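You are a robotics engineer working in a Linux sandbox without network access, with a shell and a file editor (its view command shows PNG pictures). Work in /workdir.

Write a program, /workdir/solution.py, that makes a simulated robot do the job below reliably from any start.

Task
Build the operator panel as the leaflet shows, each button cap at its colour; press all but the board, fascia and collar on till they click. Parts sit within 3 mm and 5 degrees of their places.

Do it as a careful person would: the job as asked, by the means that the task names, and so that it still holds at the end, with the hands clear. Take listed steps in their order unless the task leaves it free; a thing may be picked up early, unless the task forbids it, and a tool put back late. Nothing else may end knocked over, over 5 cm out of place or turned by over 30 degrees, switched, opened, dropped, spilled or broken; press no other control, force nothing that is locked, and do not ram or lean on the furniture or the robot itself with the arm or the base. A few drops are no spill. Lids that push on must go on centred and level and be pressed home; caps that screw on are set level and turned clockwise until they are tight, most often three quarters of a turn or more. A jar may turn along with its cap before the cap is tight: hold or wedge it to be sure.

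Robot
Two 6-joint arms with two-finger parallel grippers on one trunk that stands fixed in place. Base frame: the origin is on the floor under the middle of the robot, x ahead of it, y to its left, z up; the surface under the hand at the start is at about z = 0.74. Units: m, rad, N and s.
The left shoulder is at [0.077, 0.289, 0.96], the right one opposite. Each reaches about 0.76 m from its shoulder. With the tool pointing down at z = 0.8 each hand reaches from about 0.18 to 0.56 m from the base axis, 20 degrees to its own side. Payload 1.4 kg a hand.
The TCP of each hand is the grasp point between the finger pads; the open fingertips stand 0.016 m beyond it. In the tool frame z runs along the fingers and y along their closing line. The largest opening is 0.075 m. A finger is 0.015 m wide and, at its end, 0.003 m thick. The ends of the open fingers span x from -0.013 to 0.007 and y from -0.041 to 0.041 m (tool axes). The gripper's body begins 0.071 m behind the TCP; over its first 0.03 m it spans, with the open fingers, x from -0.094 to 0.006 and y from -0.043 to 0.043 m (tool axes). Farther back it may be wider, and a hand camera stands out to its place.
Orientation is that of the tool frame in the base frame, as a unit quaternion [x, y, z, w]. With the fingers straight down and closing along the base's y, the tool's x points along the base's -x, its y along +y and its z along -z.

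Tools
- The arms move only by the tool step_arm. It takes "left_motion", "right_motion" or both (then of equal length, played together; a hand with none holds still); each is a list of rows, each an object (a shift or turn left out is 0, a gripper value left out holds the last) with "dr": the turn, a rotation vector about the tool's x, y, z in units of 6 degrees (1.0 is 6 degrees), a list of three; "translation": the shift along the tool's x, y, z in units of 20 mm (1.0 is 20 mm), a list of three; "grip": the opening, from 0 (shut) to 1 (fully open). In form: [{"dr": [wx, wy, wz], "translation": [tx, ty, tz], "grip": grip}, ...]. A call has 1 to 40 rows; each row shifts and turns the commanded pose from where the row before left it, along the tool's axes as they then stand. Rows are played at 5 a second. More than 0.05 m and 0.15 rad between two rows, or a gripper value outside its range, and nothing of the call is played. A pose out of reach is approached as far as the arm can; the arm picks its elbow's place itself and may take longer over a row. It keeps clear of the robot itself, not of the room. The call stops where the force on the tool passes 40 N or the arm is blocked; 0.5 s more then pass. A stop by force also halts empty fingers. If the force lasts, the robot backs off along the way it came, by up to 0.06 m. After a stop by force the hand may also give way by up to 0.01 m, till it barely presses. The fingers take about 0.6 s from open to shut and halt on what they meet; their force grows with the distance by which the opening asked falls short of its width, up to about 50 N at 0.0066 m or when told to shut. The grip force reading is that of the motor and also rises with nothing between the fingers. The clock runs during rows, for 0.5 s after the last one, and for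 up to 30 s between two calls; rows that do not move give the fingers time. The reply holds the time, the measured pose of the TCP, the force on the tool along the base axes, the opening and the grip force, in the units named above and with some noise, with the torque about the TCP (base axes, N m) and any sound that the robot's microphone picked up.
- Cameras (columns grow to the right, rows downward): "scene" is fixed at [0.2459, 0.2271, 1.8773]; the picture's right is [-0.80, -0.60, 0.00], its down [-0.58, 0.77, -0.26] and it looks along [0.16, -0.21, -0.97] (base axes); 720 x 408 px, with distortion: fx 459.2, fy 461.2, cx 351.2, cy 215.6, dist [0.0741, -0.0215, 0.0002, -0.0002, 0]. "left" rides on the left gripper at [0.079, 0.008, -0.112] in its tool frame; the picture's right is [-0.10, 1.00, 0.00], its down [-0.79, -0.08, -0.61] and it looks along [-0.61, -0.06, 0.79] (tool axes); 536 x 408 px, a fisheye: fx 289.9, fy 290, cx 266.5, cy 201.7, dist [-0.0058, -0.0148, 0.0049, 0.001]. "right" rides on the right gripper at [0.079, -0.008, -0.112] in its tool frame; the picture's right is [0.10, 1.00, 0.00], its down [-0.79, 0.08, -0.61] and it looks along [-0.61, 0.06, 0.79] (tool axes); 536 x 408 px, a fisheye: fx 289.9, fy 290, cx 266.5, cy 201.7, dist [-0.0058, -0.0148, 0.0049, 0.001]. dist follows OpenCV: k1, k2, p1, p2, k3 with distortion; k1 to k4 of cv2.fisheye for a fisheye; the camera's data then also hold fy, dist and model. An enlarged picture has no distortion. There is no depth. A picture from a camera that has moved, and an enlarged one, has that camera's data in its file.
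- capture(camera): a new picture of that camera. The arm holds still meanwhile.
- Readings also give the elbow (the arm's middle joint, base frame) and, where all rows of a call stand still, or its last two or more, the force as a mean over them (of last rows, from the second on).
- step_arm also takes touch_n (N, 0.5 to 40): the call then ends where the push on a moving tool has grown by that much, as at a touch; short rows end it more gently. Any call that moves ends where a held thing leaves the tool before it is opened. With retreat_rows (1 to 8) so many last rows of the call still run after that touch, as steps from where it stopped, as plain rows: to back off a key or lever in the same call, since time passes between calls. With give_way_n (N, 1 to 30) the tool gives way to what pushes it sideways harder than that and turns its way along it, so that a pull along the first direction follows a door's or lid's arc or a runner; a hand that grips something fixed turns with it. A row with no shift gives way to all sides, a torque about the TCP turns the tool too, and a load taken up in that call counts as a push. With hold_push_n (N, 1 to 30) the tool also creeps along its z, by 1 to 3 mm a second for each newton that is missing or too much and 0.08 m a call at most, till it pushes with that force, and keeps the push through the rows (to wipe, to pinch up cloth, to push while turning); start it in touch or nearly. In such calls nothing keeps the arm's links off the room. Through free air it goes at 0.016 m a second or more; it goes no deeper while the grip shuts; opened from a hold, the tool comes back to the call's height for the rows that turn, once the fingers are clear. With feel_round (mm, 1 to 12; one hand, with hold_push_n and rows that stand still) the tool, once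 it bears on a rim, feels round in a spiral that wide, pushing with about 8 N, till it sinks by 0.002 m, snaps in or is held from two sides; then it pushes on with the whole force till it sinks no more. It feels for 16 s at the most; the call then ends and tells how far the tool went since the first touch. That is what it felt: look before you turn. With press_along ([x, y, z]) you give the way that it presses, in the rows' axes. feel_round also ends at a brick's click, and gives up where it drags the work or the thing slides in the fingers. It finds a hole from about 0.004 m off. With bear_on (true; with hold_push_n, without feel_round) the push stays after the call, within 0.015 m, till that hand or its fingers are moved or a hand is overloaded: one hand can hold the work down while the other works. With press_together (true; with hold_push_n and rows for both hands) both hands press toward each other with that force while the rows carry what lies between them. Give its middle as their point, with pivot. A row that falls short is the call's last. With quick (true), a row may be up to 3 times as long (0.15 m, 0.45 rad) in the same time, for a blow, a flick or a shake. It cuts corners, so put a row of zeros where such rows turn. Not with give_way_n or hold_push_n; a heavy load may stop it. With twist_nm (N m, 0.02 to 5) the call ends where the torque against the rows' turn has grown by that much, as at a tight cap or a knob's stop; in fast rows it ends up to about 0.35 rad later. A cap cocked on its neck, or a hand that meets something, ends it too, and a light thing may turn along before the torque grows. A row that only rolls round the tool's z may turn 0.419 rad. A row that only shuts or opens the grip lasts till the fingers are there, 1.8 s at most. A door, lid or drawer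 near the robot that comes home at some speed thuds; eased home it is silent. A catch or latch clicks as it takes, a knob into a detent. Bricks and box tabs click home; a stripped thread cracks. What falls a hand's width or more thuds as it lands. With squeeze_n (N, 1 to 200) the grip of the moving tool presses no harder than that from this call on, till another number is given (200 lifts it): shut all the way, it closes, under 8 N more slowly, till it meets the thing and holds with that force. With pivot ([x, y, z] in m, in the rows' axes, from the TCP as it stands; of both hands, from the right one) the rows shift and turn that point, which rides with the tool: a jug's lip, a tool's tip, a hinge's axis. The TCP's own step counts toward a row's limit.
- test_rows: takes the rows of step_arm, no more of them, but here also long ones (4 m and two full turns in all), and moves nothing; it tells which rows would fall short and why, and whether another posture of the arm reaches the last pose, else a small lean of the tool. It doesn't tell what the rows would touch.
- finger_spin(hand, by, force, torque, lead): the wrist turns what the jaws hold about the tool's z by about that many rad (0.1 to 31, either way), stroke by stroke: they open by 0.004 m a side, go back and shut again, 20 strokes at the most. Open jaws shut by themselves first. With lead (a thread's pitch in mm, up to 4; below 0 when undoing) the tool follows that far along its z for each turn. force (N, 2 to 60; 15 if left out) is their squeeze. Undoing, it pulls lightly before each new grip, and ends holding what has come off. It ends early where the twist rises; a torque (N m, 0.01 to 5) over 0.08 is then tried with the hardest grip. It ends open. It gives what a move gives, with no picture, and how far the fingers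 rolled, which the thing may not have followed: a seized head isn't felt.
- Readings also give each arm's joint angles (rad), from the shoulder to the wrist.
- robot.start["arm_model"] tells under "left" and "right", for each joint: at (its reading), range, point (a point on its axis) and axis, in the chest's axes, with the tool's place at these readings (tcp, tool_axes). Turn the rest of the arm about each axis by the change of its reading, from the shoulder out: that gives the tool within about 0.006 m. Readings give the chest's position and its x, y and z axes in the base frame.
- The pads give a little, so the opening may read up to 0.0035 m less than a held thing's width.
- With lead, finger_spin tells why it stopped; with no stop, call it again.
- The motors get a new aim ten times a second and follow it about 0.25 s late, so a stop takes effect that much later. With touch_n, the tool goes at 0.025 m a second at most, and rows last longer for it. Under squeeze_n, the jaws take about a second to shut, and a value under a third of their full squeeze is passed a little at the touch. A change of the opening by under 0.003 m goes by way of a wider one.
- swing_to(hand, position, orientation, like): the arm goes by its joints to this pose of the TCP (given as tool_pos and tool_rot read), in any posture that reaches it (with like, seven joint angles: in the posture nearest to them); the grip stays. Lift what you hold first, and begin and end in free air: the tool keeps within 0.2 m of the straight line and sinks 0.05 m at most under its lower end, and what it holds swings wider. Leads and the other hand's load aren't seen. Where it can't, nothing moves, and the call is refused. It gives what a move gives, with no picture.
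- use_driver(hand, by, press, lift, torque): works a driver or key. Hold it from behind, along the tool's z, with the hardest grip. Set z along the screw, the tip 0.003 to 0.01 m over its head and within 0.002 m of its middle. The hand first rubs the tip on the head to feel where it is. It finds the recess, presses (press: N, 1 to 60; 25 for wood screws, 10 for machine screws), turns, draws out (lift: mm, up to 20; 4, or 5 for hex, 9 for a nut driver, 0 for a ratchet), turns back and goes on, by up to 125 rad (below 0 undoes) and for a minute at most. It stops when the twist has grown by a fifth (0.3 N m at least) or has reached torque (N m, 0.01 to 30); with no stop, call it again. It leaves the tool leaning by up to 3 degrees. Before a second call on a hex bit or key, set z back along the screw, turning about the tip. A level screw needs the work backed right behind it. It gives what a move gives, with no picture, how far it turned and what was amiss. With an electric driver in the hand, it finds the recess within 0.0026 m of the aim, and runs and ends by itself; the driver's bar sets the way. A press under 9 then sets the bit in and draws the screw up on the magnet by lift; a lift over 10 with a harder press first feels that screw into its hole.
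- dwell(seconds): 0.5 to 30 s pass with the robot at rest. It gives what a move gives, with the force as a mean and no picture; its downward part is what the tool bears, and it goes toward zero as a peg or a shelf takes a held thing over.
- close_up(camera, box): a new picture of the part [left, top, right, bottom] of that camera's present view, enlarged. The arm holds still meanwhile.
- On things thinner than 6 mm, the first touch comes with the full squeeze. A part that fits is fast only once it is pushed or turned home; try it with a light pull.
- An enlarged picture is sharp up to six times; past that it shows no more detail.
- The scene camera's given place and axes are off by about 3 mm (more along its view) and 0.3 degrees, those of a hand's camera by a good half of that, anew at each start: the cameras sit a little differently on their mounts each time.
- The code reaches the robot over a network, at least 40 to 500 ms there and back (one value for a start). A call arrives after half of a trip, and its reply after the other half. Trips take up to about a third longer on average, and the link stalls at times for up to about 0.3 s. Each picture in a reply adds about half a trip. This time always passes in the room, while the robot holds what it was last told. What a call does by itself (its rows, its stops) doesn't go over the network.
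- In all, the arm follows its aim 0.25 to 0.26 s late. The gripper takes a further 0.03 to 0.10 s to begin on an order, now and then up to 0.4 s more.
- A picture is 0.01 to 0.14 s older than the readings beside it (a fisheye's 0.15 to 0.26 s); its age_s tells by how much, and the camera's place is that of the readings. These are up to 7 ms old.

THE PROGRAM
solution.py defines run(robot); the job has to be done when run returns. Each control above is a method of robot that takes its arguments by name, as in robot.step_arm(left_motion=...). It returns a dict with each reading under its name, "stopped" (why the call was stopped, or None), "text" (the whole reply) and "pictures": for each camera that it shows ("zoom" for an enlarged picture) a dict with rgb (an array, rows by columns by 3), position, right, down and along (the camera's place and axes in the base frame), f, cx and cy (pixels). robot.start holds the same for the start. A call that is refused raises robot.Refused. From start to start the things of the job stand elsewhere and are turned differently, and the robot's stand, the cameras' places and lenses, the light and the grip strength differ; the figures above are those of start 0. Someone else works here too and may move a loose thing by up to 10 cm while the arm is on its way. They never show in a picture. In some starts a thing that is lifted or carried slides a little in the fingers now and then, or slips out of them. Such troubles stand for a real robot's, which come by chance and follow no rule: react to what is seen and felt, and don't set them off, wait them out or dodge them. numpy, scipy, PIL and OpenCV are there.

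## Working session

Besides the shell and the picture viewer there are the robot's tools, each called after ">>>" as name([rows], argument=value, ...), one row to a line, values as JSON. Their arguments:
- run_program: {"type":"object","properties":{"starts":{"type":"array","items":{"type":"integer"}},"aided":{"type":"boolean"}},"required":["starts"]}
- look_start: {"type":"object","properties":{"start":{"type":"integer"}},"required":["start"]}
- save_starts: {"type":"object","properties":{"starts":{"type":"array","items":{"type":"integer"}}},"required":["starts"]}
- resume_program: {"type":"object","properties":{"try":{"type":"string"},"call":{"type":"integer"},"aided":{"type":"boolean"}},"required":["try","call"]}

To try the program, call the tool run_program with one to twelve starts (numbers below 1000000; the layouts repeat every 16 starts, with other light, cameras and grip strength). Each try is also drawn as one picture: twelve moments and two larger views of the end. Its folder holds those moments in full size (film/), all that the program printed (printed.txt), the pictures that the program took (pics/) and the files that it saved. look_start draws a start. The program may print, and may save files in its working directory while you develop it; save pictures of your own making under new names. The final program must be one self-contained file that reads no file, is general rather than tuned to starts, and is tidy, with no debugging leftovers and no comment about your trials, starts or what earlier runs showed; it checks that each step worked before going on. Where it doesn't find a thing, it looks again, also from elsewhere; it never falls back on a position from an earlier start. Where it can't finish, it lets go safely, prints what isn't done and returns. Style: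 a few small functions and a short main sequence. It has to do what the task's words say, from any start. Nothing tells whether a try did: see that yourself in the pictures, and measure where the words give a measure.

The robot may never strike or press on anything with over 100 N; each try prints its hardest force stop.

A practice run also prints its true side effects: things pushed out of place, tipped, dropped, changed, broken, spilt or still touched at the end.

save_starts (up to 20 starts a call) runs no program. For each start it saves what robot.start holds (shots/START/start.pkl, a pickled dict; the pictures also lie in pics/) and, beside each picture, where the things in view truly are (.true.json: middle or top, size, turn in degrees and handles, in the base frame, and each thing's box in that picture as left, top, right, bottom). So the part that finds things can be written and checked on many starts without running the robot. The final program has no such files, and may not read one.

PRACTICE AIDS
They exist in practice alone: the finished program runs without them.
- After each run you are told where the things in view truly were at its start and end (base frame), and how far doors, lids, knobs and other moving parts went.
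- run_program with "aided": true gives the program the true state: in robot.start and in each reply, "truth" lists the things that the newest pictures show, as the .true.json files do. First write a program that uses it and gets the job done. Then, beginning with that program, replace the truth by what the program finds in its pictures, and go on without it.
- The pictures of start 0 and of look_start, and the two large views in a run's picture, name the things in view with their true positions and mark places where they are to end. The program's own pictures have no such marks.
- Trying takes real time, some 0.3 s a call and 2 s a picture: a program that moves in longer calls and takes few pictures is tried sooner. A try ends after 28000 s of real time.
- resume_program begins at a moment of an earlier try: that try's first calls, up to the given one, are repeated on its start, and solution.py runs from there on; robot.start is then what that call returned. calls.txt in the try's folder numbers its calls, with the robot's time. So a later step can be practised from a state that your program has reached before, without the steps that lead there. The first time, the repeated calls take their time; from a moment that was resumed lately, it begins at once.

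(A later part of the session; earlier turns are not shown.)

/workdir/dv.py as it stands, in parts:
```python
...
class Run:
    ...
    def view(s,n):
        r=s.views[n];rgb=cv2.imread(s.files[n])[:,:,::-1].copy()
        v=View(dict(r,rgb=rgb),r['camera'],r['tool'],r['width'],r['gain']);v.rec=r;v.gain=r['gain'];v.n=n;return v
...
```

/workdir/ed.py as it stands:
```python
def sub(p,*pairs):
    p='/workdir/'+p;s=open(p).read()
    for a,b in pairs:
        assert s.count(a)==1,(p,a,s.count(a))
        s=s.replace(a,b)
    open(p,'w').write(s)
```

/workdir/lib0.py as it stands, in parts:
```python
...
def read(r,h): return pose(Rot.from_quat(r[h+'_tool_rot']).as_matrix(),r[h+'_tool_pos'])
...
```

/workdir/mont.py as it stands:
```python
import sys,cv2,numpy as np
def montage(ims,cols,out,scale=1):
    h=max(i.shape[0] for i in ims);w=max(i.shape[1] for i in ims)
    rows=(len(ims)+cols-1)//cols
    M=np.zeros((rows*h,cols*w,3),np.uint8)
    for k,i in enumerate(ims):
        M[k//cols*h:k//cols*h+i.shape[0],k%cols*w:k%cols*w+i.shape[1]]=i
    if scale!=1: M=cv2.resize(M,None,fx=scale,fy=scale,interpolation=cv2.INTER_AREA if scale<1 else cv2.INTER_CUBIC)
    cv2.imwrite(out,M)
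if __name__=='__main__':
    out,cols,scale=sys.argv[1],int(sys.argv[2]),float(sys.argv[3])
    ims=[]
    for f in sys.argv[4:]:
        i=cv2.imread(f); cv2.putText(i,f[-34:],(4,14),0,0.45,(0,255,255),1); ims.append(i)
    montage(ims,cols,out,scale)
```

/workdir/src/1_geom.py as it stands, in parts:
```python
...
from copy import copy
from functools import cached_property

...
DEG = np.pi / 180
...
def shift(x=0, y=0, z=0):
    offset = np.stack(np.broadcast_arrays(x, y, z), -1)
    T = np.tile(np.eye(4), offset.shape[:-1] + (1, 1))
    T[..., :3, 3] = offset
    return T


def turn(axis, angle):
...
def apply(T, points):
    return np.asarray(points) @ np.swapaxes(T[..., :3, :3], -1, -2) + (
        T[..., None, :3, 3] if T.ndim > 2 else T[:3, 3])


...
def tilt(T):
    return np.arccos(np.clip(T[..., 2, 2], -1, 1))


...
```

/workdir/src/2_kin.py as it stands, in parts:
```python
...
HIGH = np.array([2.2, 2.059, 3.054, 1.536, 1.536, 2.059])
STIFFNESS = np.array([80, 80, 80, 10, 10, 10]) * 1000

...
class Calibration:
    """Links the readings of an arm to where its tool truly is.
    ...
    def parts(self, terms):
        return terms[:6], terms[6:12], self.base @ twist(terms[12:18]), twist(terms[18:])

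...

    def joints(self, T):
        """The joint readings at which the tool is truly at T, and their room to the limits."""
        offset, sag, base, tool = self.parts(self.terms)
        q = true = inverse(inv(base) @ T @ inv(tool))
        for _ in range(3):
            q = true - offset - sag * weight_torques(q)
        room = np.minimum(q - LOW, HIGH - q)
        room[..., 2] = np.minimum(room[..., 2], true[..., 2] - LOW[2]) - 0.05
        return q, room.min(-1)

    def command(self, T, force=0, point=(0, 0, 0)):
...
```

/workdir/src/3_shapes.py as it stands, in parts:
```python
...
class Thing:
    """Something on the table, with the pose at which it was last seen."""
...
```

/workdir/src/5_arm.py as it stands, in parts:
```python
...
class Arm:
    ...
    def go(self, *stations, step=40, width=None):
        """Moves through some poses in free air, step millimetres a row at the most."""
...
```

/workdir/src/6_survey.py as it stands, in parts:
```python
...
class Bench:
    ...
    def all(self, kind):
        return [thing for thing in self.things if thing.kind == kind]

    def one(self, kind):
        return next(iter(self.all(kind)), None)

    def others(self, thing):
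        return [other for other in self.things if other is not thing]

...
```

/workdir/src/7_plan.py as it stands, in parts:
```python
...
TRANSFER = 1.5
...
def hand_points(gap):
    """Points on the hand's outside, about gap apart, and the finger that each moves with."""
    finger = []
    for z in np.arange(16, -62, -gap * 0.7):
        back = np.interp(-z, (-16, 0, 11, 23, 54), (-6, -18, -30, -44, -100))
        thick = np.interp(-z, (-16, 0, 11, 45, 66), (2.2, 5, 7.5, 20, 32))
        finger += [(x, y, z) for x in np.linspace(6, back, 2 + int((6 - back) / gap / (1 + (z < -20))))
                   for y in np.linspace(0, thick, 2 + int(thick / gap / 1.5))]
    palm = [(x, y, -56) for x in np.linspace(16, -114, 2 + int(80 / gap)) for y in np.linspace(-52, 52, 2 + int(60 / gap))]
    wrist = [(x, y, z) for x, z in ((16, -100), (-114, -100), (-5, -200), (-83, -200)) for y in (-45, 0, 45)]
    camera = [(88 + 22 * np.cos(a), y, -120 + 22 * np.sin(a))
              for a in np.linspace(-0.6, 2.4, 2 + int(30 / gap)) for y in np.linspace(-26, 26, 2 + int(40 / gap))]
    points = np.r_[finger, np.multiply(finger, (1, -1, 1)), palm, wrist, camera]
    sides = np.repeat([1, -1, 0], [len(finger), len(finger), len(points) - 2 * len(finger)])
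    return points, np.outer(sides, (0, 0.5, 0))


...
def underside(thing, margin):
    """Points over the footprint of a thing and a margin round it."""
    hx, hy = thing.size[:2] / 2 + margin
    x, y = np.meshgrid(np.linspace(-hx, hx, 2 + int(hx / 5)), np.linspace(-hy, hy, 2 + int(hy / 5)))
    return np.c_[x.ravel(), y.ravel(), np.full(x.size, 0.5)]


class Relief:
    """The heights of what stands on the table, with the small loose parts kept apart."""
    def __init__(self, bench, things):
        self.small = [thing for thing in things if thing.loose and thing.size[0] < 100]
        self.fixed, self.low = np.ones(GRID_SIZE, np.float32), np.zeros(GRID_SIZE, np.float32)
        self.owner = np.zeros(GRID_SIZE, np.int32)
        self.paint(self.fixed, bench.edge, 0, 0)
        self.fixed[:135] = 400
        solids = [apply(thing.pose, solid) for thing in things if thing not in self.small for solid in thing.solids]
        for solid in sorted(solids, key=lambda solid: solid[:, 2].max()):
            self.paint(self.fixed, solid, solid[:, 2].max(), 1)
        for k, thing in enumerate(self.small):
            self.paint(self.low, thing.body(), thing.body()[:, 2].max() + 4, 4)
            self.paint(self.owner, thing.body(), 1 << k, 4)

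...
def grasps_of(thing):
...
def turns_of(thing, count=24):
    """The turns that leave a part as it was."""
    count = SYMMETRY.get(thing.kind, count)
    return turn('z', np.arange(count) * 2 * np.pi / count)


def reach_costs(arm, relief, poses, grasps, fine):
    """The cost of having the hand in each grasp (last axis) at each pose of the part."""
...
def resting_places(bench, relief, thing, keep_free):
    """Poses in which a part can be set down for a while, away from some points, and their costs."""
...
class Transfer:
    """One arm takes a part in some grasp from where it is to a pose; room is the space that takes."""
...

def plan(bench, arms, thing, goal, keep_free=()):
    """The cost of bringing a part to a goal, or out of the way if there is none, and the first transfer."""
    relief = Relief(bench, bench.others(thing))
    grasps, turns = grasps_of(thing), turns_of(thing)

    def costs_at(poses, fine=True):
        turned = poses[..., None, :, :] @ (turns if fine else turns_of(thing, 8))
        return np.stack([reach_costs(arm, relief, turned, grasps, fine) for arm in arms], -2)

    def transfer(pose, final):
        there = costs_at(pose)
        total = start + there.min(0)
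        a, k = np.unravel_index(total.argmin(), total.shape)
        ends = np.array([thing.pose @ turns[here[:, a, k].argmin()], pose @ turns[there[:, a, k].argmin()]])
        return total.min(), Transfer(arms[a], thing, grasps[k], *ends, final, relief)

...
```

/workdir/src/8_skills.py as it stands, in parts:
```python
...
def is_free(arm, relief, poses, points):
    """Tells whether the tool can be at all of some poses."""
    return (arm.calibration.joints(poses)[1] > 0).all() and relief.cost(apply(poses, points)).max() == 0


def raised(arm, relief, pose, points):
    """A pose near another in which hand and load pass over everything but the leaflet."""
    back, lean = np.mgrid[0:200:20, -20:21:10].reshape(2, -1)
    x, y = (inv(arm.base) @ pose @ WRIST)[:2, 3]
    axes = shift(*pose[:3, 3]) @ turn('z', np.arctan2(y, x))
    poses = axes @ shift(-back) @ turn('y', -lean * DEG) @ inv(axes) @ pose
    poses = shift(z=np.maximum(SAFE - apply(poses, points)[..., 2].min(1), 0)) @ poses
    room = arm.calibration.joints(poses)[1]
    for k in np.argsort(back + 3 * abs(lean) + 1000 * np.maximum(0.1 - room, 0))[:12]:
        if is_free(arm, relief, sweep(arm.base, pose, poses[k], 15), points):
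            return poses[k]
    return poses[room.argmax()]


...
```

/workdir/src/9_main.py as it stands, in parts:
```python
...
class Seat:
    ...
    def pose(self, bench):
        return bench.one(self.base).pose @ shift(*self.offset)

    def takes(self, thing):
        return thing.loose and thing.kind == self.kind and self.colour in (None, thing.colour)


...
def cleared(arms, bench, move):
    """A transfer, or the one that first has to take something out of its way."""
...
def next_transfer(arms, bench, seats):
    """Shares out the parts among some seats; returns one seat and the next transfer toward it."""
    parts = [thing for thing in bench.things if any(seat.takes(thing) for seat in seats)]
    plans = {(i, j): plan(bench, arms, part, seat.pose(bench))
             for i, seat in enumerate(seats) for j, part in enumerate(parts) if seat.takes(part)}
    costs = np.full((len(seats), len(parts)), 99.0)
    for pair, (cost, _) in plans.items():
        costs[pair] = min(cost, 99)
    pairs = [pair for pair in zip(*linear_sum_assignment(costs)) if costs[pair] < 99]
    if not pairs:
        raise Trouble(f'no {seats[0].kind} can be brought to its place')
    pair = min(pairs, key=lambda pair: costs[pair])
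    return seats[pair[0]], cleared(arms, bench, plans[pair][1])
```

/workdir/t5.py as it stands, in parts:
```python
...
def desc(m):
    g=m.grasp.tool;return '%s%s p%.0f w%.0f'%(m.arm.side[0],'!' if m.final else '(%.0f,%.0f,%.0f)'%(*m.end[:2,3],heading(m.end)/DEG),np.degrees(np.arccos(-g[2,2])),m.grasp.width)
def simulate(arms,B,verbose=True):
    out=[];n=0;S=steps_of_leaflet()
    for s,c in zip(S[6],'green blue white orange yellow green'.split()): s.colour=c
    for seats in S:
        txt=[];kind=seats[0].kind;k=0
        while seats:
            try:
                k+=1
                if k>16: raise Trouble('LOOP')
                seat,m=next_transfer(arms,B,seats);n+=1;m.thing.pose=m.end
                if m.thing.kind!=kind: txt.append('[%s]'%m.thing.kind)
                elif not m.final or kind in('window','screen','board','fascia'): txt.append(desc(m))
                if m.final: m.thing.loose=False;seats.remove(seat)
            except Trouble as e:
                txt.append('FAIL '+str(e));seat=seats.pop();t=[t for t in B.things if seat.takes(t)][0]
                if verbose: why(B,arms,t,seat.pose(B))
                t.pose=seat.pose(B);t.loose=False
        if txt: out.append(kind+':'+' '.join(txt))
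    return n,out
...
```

>>> resume_program(try="019_start17", call=98)

```text
start 17: the program ran to its end; ended at 160 s after 14 calls; force stops 0; side effects: none; picture: runs/022_start17/film.png
truly, at the start (base frame, m): green circuit board middle [0.522, 0.459, 0.767], turned -92.0 degrees; black fascia middle [0.473, -0.215, 0.747], turned -89.0 degrees; yellow collar middle [0.246, -0.122, 0.744], turned 31.0 degrees; orange relay middle [0.422, 0.5, 0.749], turned -80.0 degrees; orange relay middle [0.558, 0.231, 0.749], turned -174.0 degrees; blue screen middle [0.363, 0.333, 0.747], turned -137.0 degrees; grey push rivet middle [0.209, 0.51, 0.753], turned 63.0 degrees; grey push rivet middle [0.305, 0.05, 0.753], turned -36.0 degrees; grey push rivet middle [0.295, 0.28, 0.753], turned 141.0 degrees; grey push rivet middle [0.22, -0.046, 0.753], turned 40.0 degrees; white glass window middle [0.234, 0.363, 0.747], turned 23.0 degrees; green button cap middle [0.345, -0.123, 0.748], turned -157.0 degrees; blue button cap middle [0.268, -0.301, 0.748], turned 11.0 degrees; white button cap middle [0.224, 0.011, 0.748], turned 4.0 degrees; orange button cap middle [0.304, -0.106, 0.748], turned 117.0 degrees; yellow button cap middle [0.347, -0.308, 0.748], turned 36.0 degrees
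truly, at the end (base frame, m): green circuit board middle [0.522, 0.459, 0.767], turned -92.0 degrees; black fascia middle [0.473, -0.215, 0.747], turned -89.0 degrees; yellow collar middle [0.246, -0.122, 0.744], turned 31.0 degrees; orange relay middle [0.422, 0.5, 0.749], turned -80.0 degrees; orange relay middle [0.558, 0.231, 0.749], turned -174.0 degrees; blue screen middle [0.363, 0.333, 0.747], turned -137.0 degrees; grey push rivet middle [0.209, 0.51, 0.753], turned 63.0 degrees; grey push rivet middle [0.305, 0.05, 0.753], turned -36.0 degrees; grey push rivet middle [0.295, 0.28, 0.753], turned 141.0 degrees; grey push rivet middle [0.22, -0.046, 0.753], turned 40.0 degrees; white glass window middle [0.234, 0.363, 0.747], turned 23.0 degrees; green button cap middle [0.345, -0.123, 0.748], turned -157.0 degrees; blue button cap middle [0.268, -0.301, 0.748], turned 11.0 degrees; white button cap middle [0.224, 0.011, 0.748], turned 4.0 degrees; orange button cap middle [0.304, -0.106, 0.748], turned 117.0 degrees; yellow button cap middle [0.347, -0.308, 0.748], turned 36.0 degrees
[ 46.78 271.84 218.65] [ 0.01 -0.    0.01 -0.    0.03 -0.04]
300 0 0 15 x 198 min hand x 88 left hand would fall short: row 19, 20, 21, 22, 23, 24, 25, 26, 27, 28 (row 19: the arm wo
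300 0 -10 15 x 174 min hand x 87 left hand would fall short: row 23, 24, 25, 26, 27, 28 (row 23: the arm would meet the rob
300 0 10 15 x 282 min hand x 153 left hand would fall short: row 5, 6, 7, 8, 9, 10, 11, 12, 13, 14, 15, 16, 17, 18, 19, 20,
150 0 0 15 x 168 min hand x 58 left hand would fall short: row 24, 25, 26, 27, 28 (row 24: the arm would meet the robot's
150 -45 0 15 x 204 min hand x 108 left hand would fall short: row 18, 19, 20, 21, 22, 23, 24, 25, 26, 27, 28 (row 18: the ar
420 0 0 15 x 168 min hand x 58 left hand would fall short: row 24, 25, 26, 27, 28 (row 24: the arm would meet the robot's
480 0 0 15 x 168 min hand x 58 left hand would fall short: row 24, 25, 26, 27, 28 (row 24: the arm would meet the robot's
360 25 0 15 x 192 min hand x 81 left hand would fall short: row 20, 21, 22, 23, 24, 25, 26, 27, 28 (row 20: the arm would 
360 25 0 60 x 198 min hand x 87 left hand would fall short: row 19, 20, 21, 22, 23, 24, 25, 26, 27, 28 (row 19: the arm wo
360 25 0 110 x 210 min hand x 99 left hand would fall short: row 17, 18, 19, 20, 21, 22, 23, 24, 25, 26, 27, 28 (row 17: th
300 60 0 15 x 216 min hand x 139 left hand would fall short: row 16, 17, 18, 19, 20, 21, 22, 23, 24, 25, 26, 27, 28 (row 16
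300 90 0 15 x 222 min hand x 170 left hand would fall short: row 15, 16, 17, 18, 19, 20, 21, 22, 23, 24, 25, 26, 27, 28 (ro
300 -90 0 15 x 222 min hand x 170 left hand would fall short: row 15, 16, 17, 18, 19, 20, 21, 22, 23, 24, 25, 26, 27, 28 (ro
calls 112 real 11 wait 11
```

```bash
cd /workdir && sed 's/row [0-9, ]*(/(/' runs/022_start17/o.txt | cut -c1-330
```

```text
left hand would fall short: (row 19: the arm would meet the robot's body; short by 0.008 m and 0.0 rad; no clear posture reaches the last pose from here)
left hand would fall short: (row 23: the arm would meet the robot's body; short by 0.008 m and 0.0 rad; no clear posture reaches the last pose from here; it does with the tool turned by [0.0, 0.524, 0.0] rad about the base axes)
left hand would fall short: (row 5: the arm would meet the robot's body; short by 0.004 m and 0.0 rad; no clear posture reaches the last pose from here)
left hand would fall short: (row 24: the arm would meet the robot's body; short by 0.004 m and 0.0 rad; no clear posture reaches the last pose from here)
left hand would fall short: (row 18: the arm would meet the robot's body; short by 0.008 m and 0.0 rad; no clear posture reaches the last pose from here)
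left hand would fall short: (row 24: the arm would meet the robot's body; short by 0.005 m and 0.0 rad; no clear posture reaches the last pose from here)
left hand would fall short: (row 24: the arm would meet the robot's body; short by 0.005 m and 0.0 rad; no clear posture reaches the last pose from here; it does with the tool turned by [-0.524, 0.0, 0.0] rad about the base axes)
left hand would fall short: (row 20: the arm would meet the robot's body; short by 0.009 m and 0.0 rad; no clear posture reaches the last pose from here)
left hand would fall short: (row 19: the arm would meet the robot's body; short by 0.009 m and 0.0 rad; no clear posture reaches the last pose from here)
left hand would fall short: (row 17: the arm would meet the robot's body; short by 0.006 m and 0.0 rad; no clear posture reaches the last pose from here)
left hand would fall short: (row 16: the arm would meet the robot's body; short by 0.006 m and 0.0 rad; no clear posture reaches the last pose from here)
left hand would fall short: (row 15: the arm would meet the robot's body; short by 0.007 m and 0.0 rad; no clear posture reaches the last pose from here)
left hand would fall short: (row 15: the arm would meet the robot's body; short by 0.007 m and 0.0 rad; no clear posture reaches the last pose from here)
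```

```bash
cd /workdir && python - <<'EOF'
from dv import *
r=Run('017_start1');ns=sorted({f['n'] for f in r.fits if f['kind']=='window'});print(ns)
ims=[r.view(n).rgb[:,:,::-1] for n in ns[:4]]
for name in('019_start22','021_start31'):
    r=Run(name);n=max([f for f in r.fits if f['kind']=='window'],key=lambda f:f['q'])['n'];ims.append(r.view(n).rgb[:,:,::-1])
montage([np.ascontiguousarray(i) for i in ims],3,'v/a.png',1)
EOF
```

```text
[315, 318, 323, 334]
```

View /workdir/v/a.png

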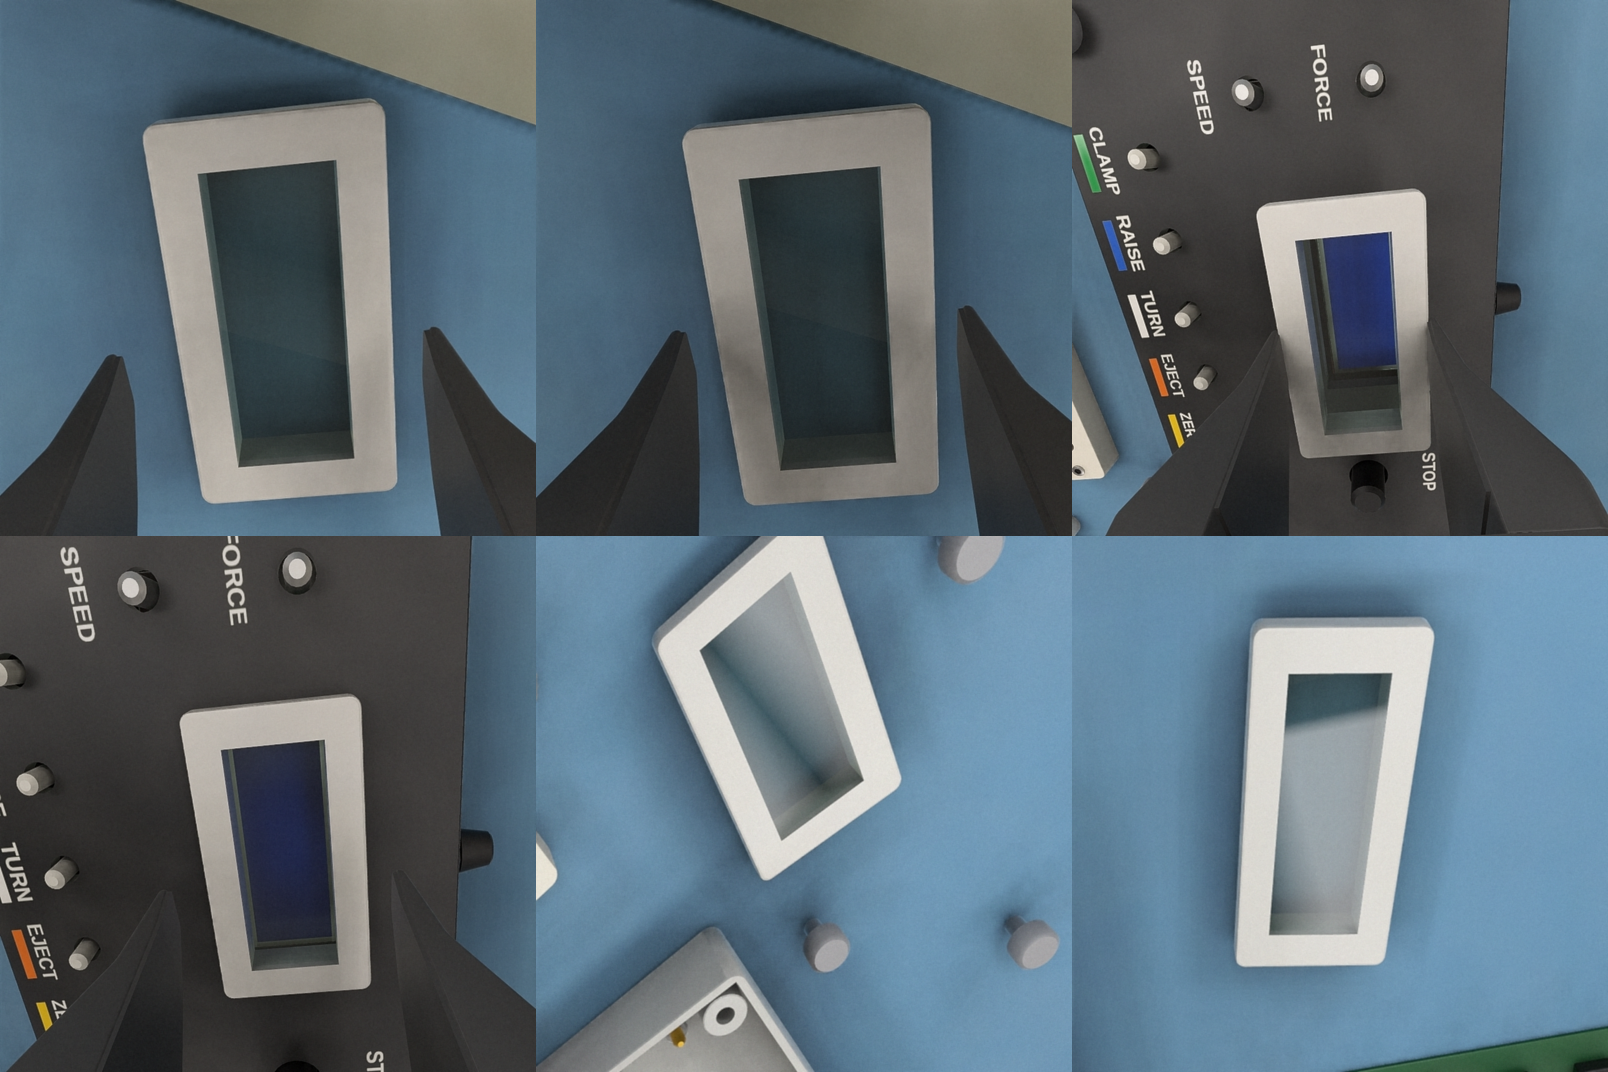

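```bash
cd /workdir
python - <<'EOF'
from ed import sub
sub('src/2_kin.py',
("STIFFNESS =","""HAND_CORNERS = np.array([(x, side * y, z) for side in (1, -1) for x, y, z in (
    (6, 40, 16), (16, 62, -60), (-110, 62, -60), (100, 26, -101), (110, 26, -120), (110, 0, -120), (100, 26, -139))])
STIFFNESS ="""),
('''    def joints(self, T):
        """The joint readings at which the tool is truly at T, and their room to the limits."""''',
'''    def clearance(self, points):
        """How far sets of points stay from the robot's beam and the foot of the arm."""
        offset, _, base, _ = self.parts(self.terms)
        x, y, z = np.moveaxis(apply(turn('z', -offset[0]) @ inv(base), points), -1, 0)
        foot = np.hypot(x, y) - np.interp(z, (-90, 0), (40, 62))
        return np.minimum(np.maximum(x - 96, z + 110), foot).min(-1)

    def joints(self, T):
        """The joint readings at which the tool is truly at T, and the room to the arm's limits."""'''),
("        return q, room.min(-1)\n","        return q, np.minimum(room.min(-1), 0.03 + self.clearance(apply(T, HAND_CORNERS)) / 80)\n"))
sub('src/8_skills.py',
('''    return (arm.calibration.joints(poses)[1] > 0).all() and relief.cost(apply(poses, points)).max() == 0
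''','''    points = apply(poses, points)
    return ((arm.calibration.joints(poses)[1] > 0).all() and relief.cost(points).max() == 0
            and arm.calibration.clearance(points).min() > -8)
'''),
("np.mgrid[0:200:20, -20:21:10]","np.mgrid[-60:200:20, -20:21:10]"),
("np.argsort(back + 3 * abs(lean) + 1000 * np.maximum(0.1 - room, 0))[:12]","np.argsort(abs(back) + 3 * abs(lean) + 1000 * np.maximum(0.15 - room, 0))[:30]"))
s=open('src/7_plan.py').read()
s=s.replace("        self.fixed[:135] = 400\n","")
s=s[:s.index("def plan(")]+'''def costs_at(arms, relief, thing, grasps, poses, fine=True):
    """The costs of having a part at some poses, by its turn, the arm and the grasp (last axes)."""
    turned = poses[..., None, :, :] @ turns_of(thing, 24 if fine else 12)
    return np.stack([reach_costs(arm, relief, turned, grasps, fine) for arm in arms], -2)


def cheapest_way(start, end, stops, stop_costs, grasp_costs):
    """The cost of the best chain of transfers, its first arm and grasp, and its stops.

    start, end and each of stops hold the costs of being there by arm and grasp.
    Without an end, the first stop is the goal.
    """
    values, onwards = [np.full(start.shape, np.inf) if end is None else end], []
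    for _ in range(1 if end is None else 3):
        further = 0 if end is None else TRANSFER + (stops + grasp_costs + values[-1]).min((1, 2))
        onwards.append(stop_costs + further)
        values.append(np.minimum(values[0], (stops + onwards[-1][:, None, None]).min(0, initial=np.inf)))
    total = start + grasp_costs + values.pop()
    first = way = np.unravel_index(total.argmin(), total.shape)
    chain = []
    while onwards and (stops[:, *way] + onwards[-1]).min(initial=np.inf) < values[0][way]:
        chain.append((stops[:, *way] + onwards.pop()).argmin())
        way = np.unravel_index((stops[chain[-1]] + grasp_costs + values[len(onwards)]).argmin(), total.shape)
    return total.min(), first, chain


def plan(bench, arms, thing, goals, keep_free=(), hold=None):
    """The cost of bringing a part to one of some goals, or out of the way, and the first transfer.

    Stops on the way are first judged roughly, and exactly once they are part of the best chain.
    """
    relief = Relief(bench, bench.others(thing))
    grasps, turns = hold.grasp() if hold else grasps_of(thing), turns_of(thing)
    costs = partial(costs_at, arms, relief, thing, grasps)
    here = np.zeros((1, 1, 1)) if hold else costs(thing.pose)
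    there = None if goals is None else costs(goals) + 4 * tilt(goals)[:, None, None, None]
    ends = here.min(0), None if goals is None else there.min((0, 1))
    cost, way, chain = cheapest_way(*ends, here[:0], np.zeros(0), grasps.cost)
    if cost > TRANSFER + 0.5 and np.isfinite(here).any():
        places, place_costs = resting_places(bench, relief, thing, keep_free)
        stops = np.concatenate([costs(some, False).min(1) for some in np.array_split(places, 1 + len(places) // 100)])
        exact = {}
        while True:
            cost, way, chain = cheapest_way(*ends, stops, place_costs, grasps.cost)
            if cost == np.inf or exact.keys() >= set(chain):
                break
            for n in chain:
                exact[n] = costs(places[n])
                stops[n] = exact[n].min(0)
    if cost == np.inf:
        return cost, None
    poses, there = (places[chain[0]], exact[chain[0]]) if chain else (goals[:, None], there)
    end = (poses @ turns).reshape(-1, 4, 4)[there[..., *way].argmin()]
    start = thing.pose @ turns[here[:, *way].argmin()]
    return cost, Transfer(arms[way[0]], thing, grasps[way[1]], start, end, not chain, relief)
'''
s=s.replace("(-5, -200), (-83, -200)) for y in (-45, 0, 45)]","(-5, -200), (-83, -200)) for y in (-58, 0, 58)]")
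open('src/7_plan.py','w').write(s)
sub('src/1_geom.py',("import cached_property","import cached_property, partial"))
sub('src/9_main.py',
('''    def takes(self''','''    def goals(self, bench):
        """The poses in which a part may be let go. The window may lean on its near edge."""
        leans = np.array([0, 5, 10, 15] if self.kind == 'window' else [0]) * DEG
        return self.pose(bench) @ shift(0, -24, 6) @ turn('x', leans) @ shift(0, 24, -6)

    def takes(self'''),
("plan(bench, arms, part, seat.pose(bench))","plan(bench, arms, part, seat.goals(bench))"))
s=open('src/9_main.py').read()
s+='''

def early_transfer(arms, bench, seats):
    """A transfer for a part that the growing panel would hem in, if there is one."""
    home = bench.one('housing').pose
    panel = [Thing(seat.kind, home @ shift(*seat.offset)) for seat in seats if seat.base == 'housing']
    for thing in [thing for thing in bench.things if thing.loose and thing.size[0] < 100]:
        now, later = (costs_at(arms, Relief(bench, bench.others(thing) + more), thing, grasps_of(thing), thing.pose).min()
                      for more in ([], panel))
        if later > now + TRANSFER:
            cost, move = plan(bench, arms, thing, None, apply(home @ shift(y=100), underside(panel[-1], 50)))
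            if cost < np.inf:
                return cleared(arms, bench, move)
    return None
'''
open('src/9_main.py','w').write(s)
sub('t5.py',("    for seats in S:\n","""    while m:=early_transfer(arms,B,sum(S,[])):
        out.append('early %s %s'%(m.thing.kind,desc(m)));m.thing.pose=m.end;n+=1
        if n>8: break
    for seats in S:
"""),("m.grasp.width)\n","m.grasp.width)+(' t%.0f'%(tilt(m.end)/DEG) if tilt(m.end)>.01 else '')\n"),("if m.final: m.thing.loose=False;","if m.final: m.thing.pose=seat.pose(B);m.thing.loose=False;"))
EOF
cat > plans.sh <<'EOF'
export OMP_NUM_THREADS=1; (python t5.py 0 1 2 3 4 5 6 7 > v/p0.txt 2>&1 &  python t5.py 8 9 10 11 12 13 14 15 > v/p1.txt 2>&1; wait); cat v/p0.txt v/p1.txt
EOF
bash plans.sh
```

```text
0 21 13s early relay l(440,204,-20) p40 w18 | board:l! p10 w34 | screen:r! p40 w32 | fascia:r! p50 w70 | window:l! p25 w48
1 20 13s board:l! p10 w34 | screen:l! p5 w32 | fascia:l! p45 w70 | window:l! p5 w48
2 26 20s early relay l(464,180,-20) p50 w18 | early rivet l(422,95,-28) p50 w14 | board:l! p25 w34 | screen:l! p50 w32 | fascia:[knob] r(608,-204,-0) p35 w70 [cap] l(608,396,-40) p50 w35 l! p20 w70 | window:l! p50 w48
3 21 15s board:l! p5 w34 | screen:l! p5 w32 | fascia:r(536,-252,140) p10 w70 r! p40 w35 | window:l! p0 w48
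4 20 13s board:l! p10 w34 | screen:l! p5 w32 | fascia:r! p35 w35 | window:l! p0 w48
5 22 13s board:l! p15 w47 | screen:l! p30 w32 | fascia:[window] r(392,324,80) p45 w35 l! p45 w35 | window:l! p30 w48
6 23 17s early rivet l(434,47,-31) p55 w14 | board:l(632,300,-120) p15 w15 l! p15 w34 | screen:l! p30 w72 | fascia:r(656,-300,-80) p40 w70 r! p50 w70 | window:l! p50 w48
7 26 23s early knob l(440,-156,-45) p40 w22 | early screen l(488,276,-100) p35 w72 | board:l! p40 w15 | screen:l! p25 w32 | fascia:r(632,-300,-40) p35 w70 [rivet] [window] r(416,300,60) p50 w35 l! p45 w35 | window:l! p25 w48
8 20 12s board:l! p10 w34 | screen:l! p10 w32 | fascia:r! p35 w35 | window:l! p5 w48
9 24 18s board:l! p20 w34 | screen:l! p15 w72 | fascia:[rivet] [rivet] [rivet] r(416,252,-0) p45 w70 l! p40 w35 | window:l! p20 w48
10 21 14s board:l! p25 w34 | screen:l! p5 w32 | fascia:r(560,-156,-100) p30 w70 l! p45 w70 | window:l! p5 w48
11 20 13s board:l! p10 w34 | screen:r! p30 w32 | fascia:r! p40 w70 | window:l! p35 w48
12 20 13s board:l! p10 w34 | screen:l! p10 w32 | fascia:l! p50 w70 | window:l! p5 w48
13 25 17s board:l! p40 w34 | screen:l! p30 w72 | fascia:[cap] [knob] r(632,-132,-0) p45 w35 l(608,444,-0) p50 w35 l! p25 w70 | window:l! p25 w48 t15 | cap:r(488,12,30) p20 w18
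14 20 13s board:l! p10 w34 | screen:l! p5 w32 | fascia:l! p50 w70 | window:l! p0 w48
15 22 16s board:l! p15 w34 | screen:l! p10 w32 | fascia:[cap] r(536,-204,-40) p15 w35 l! p45 w35 | window:l! p10 w48
```

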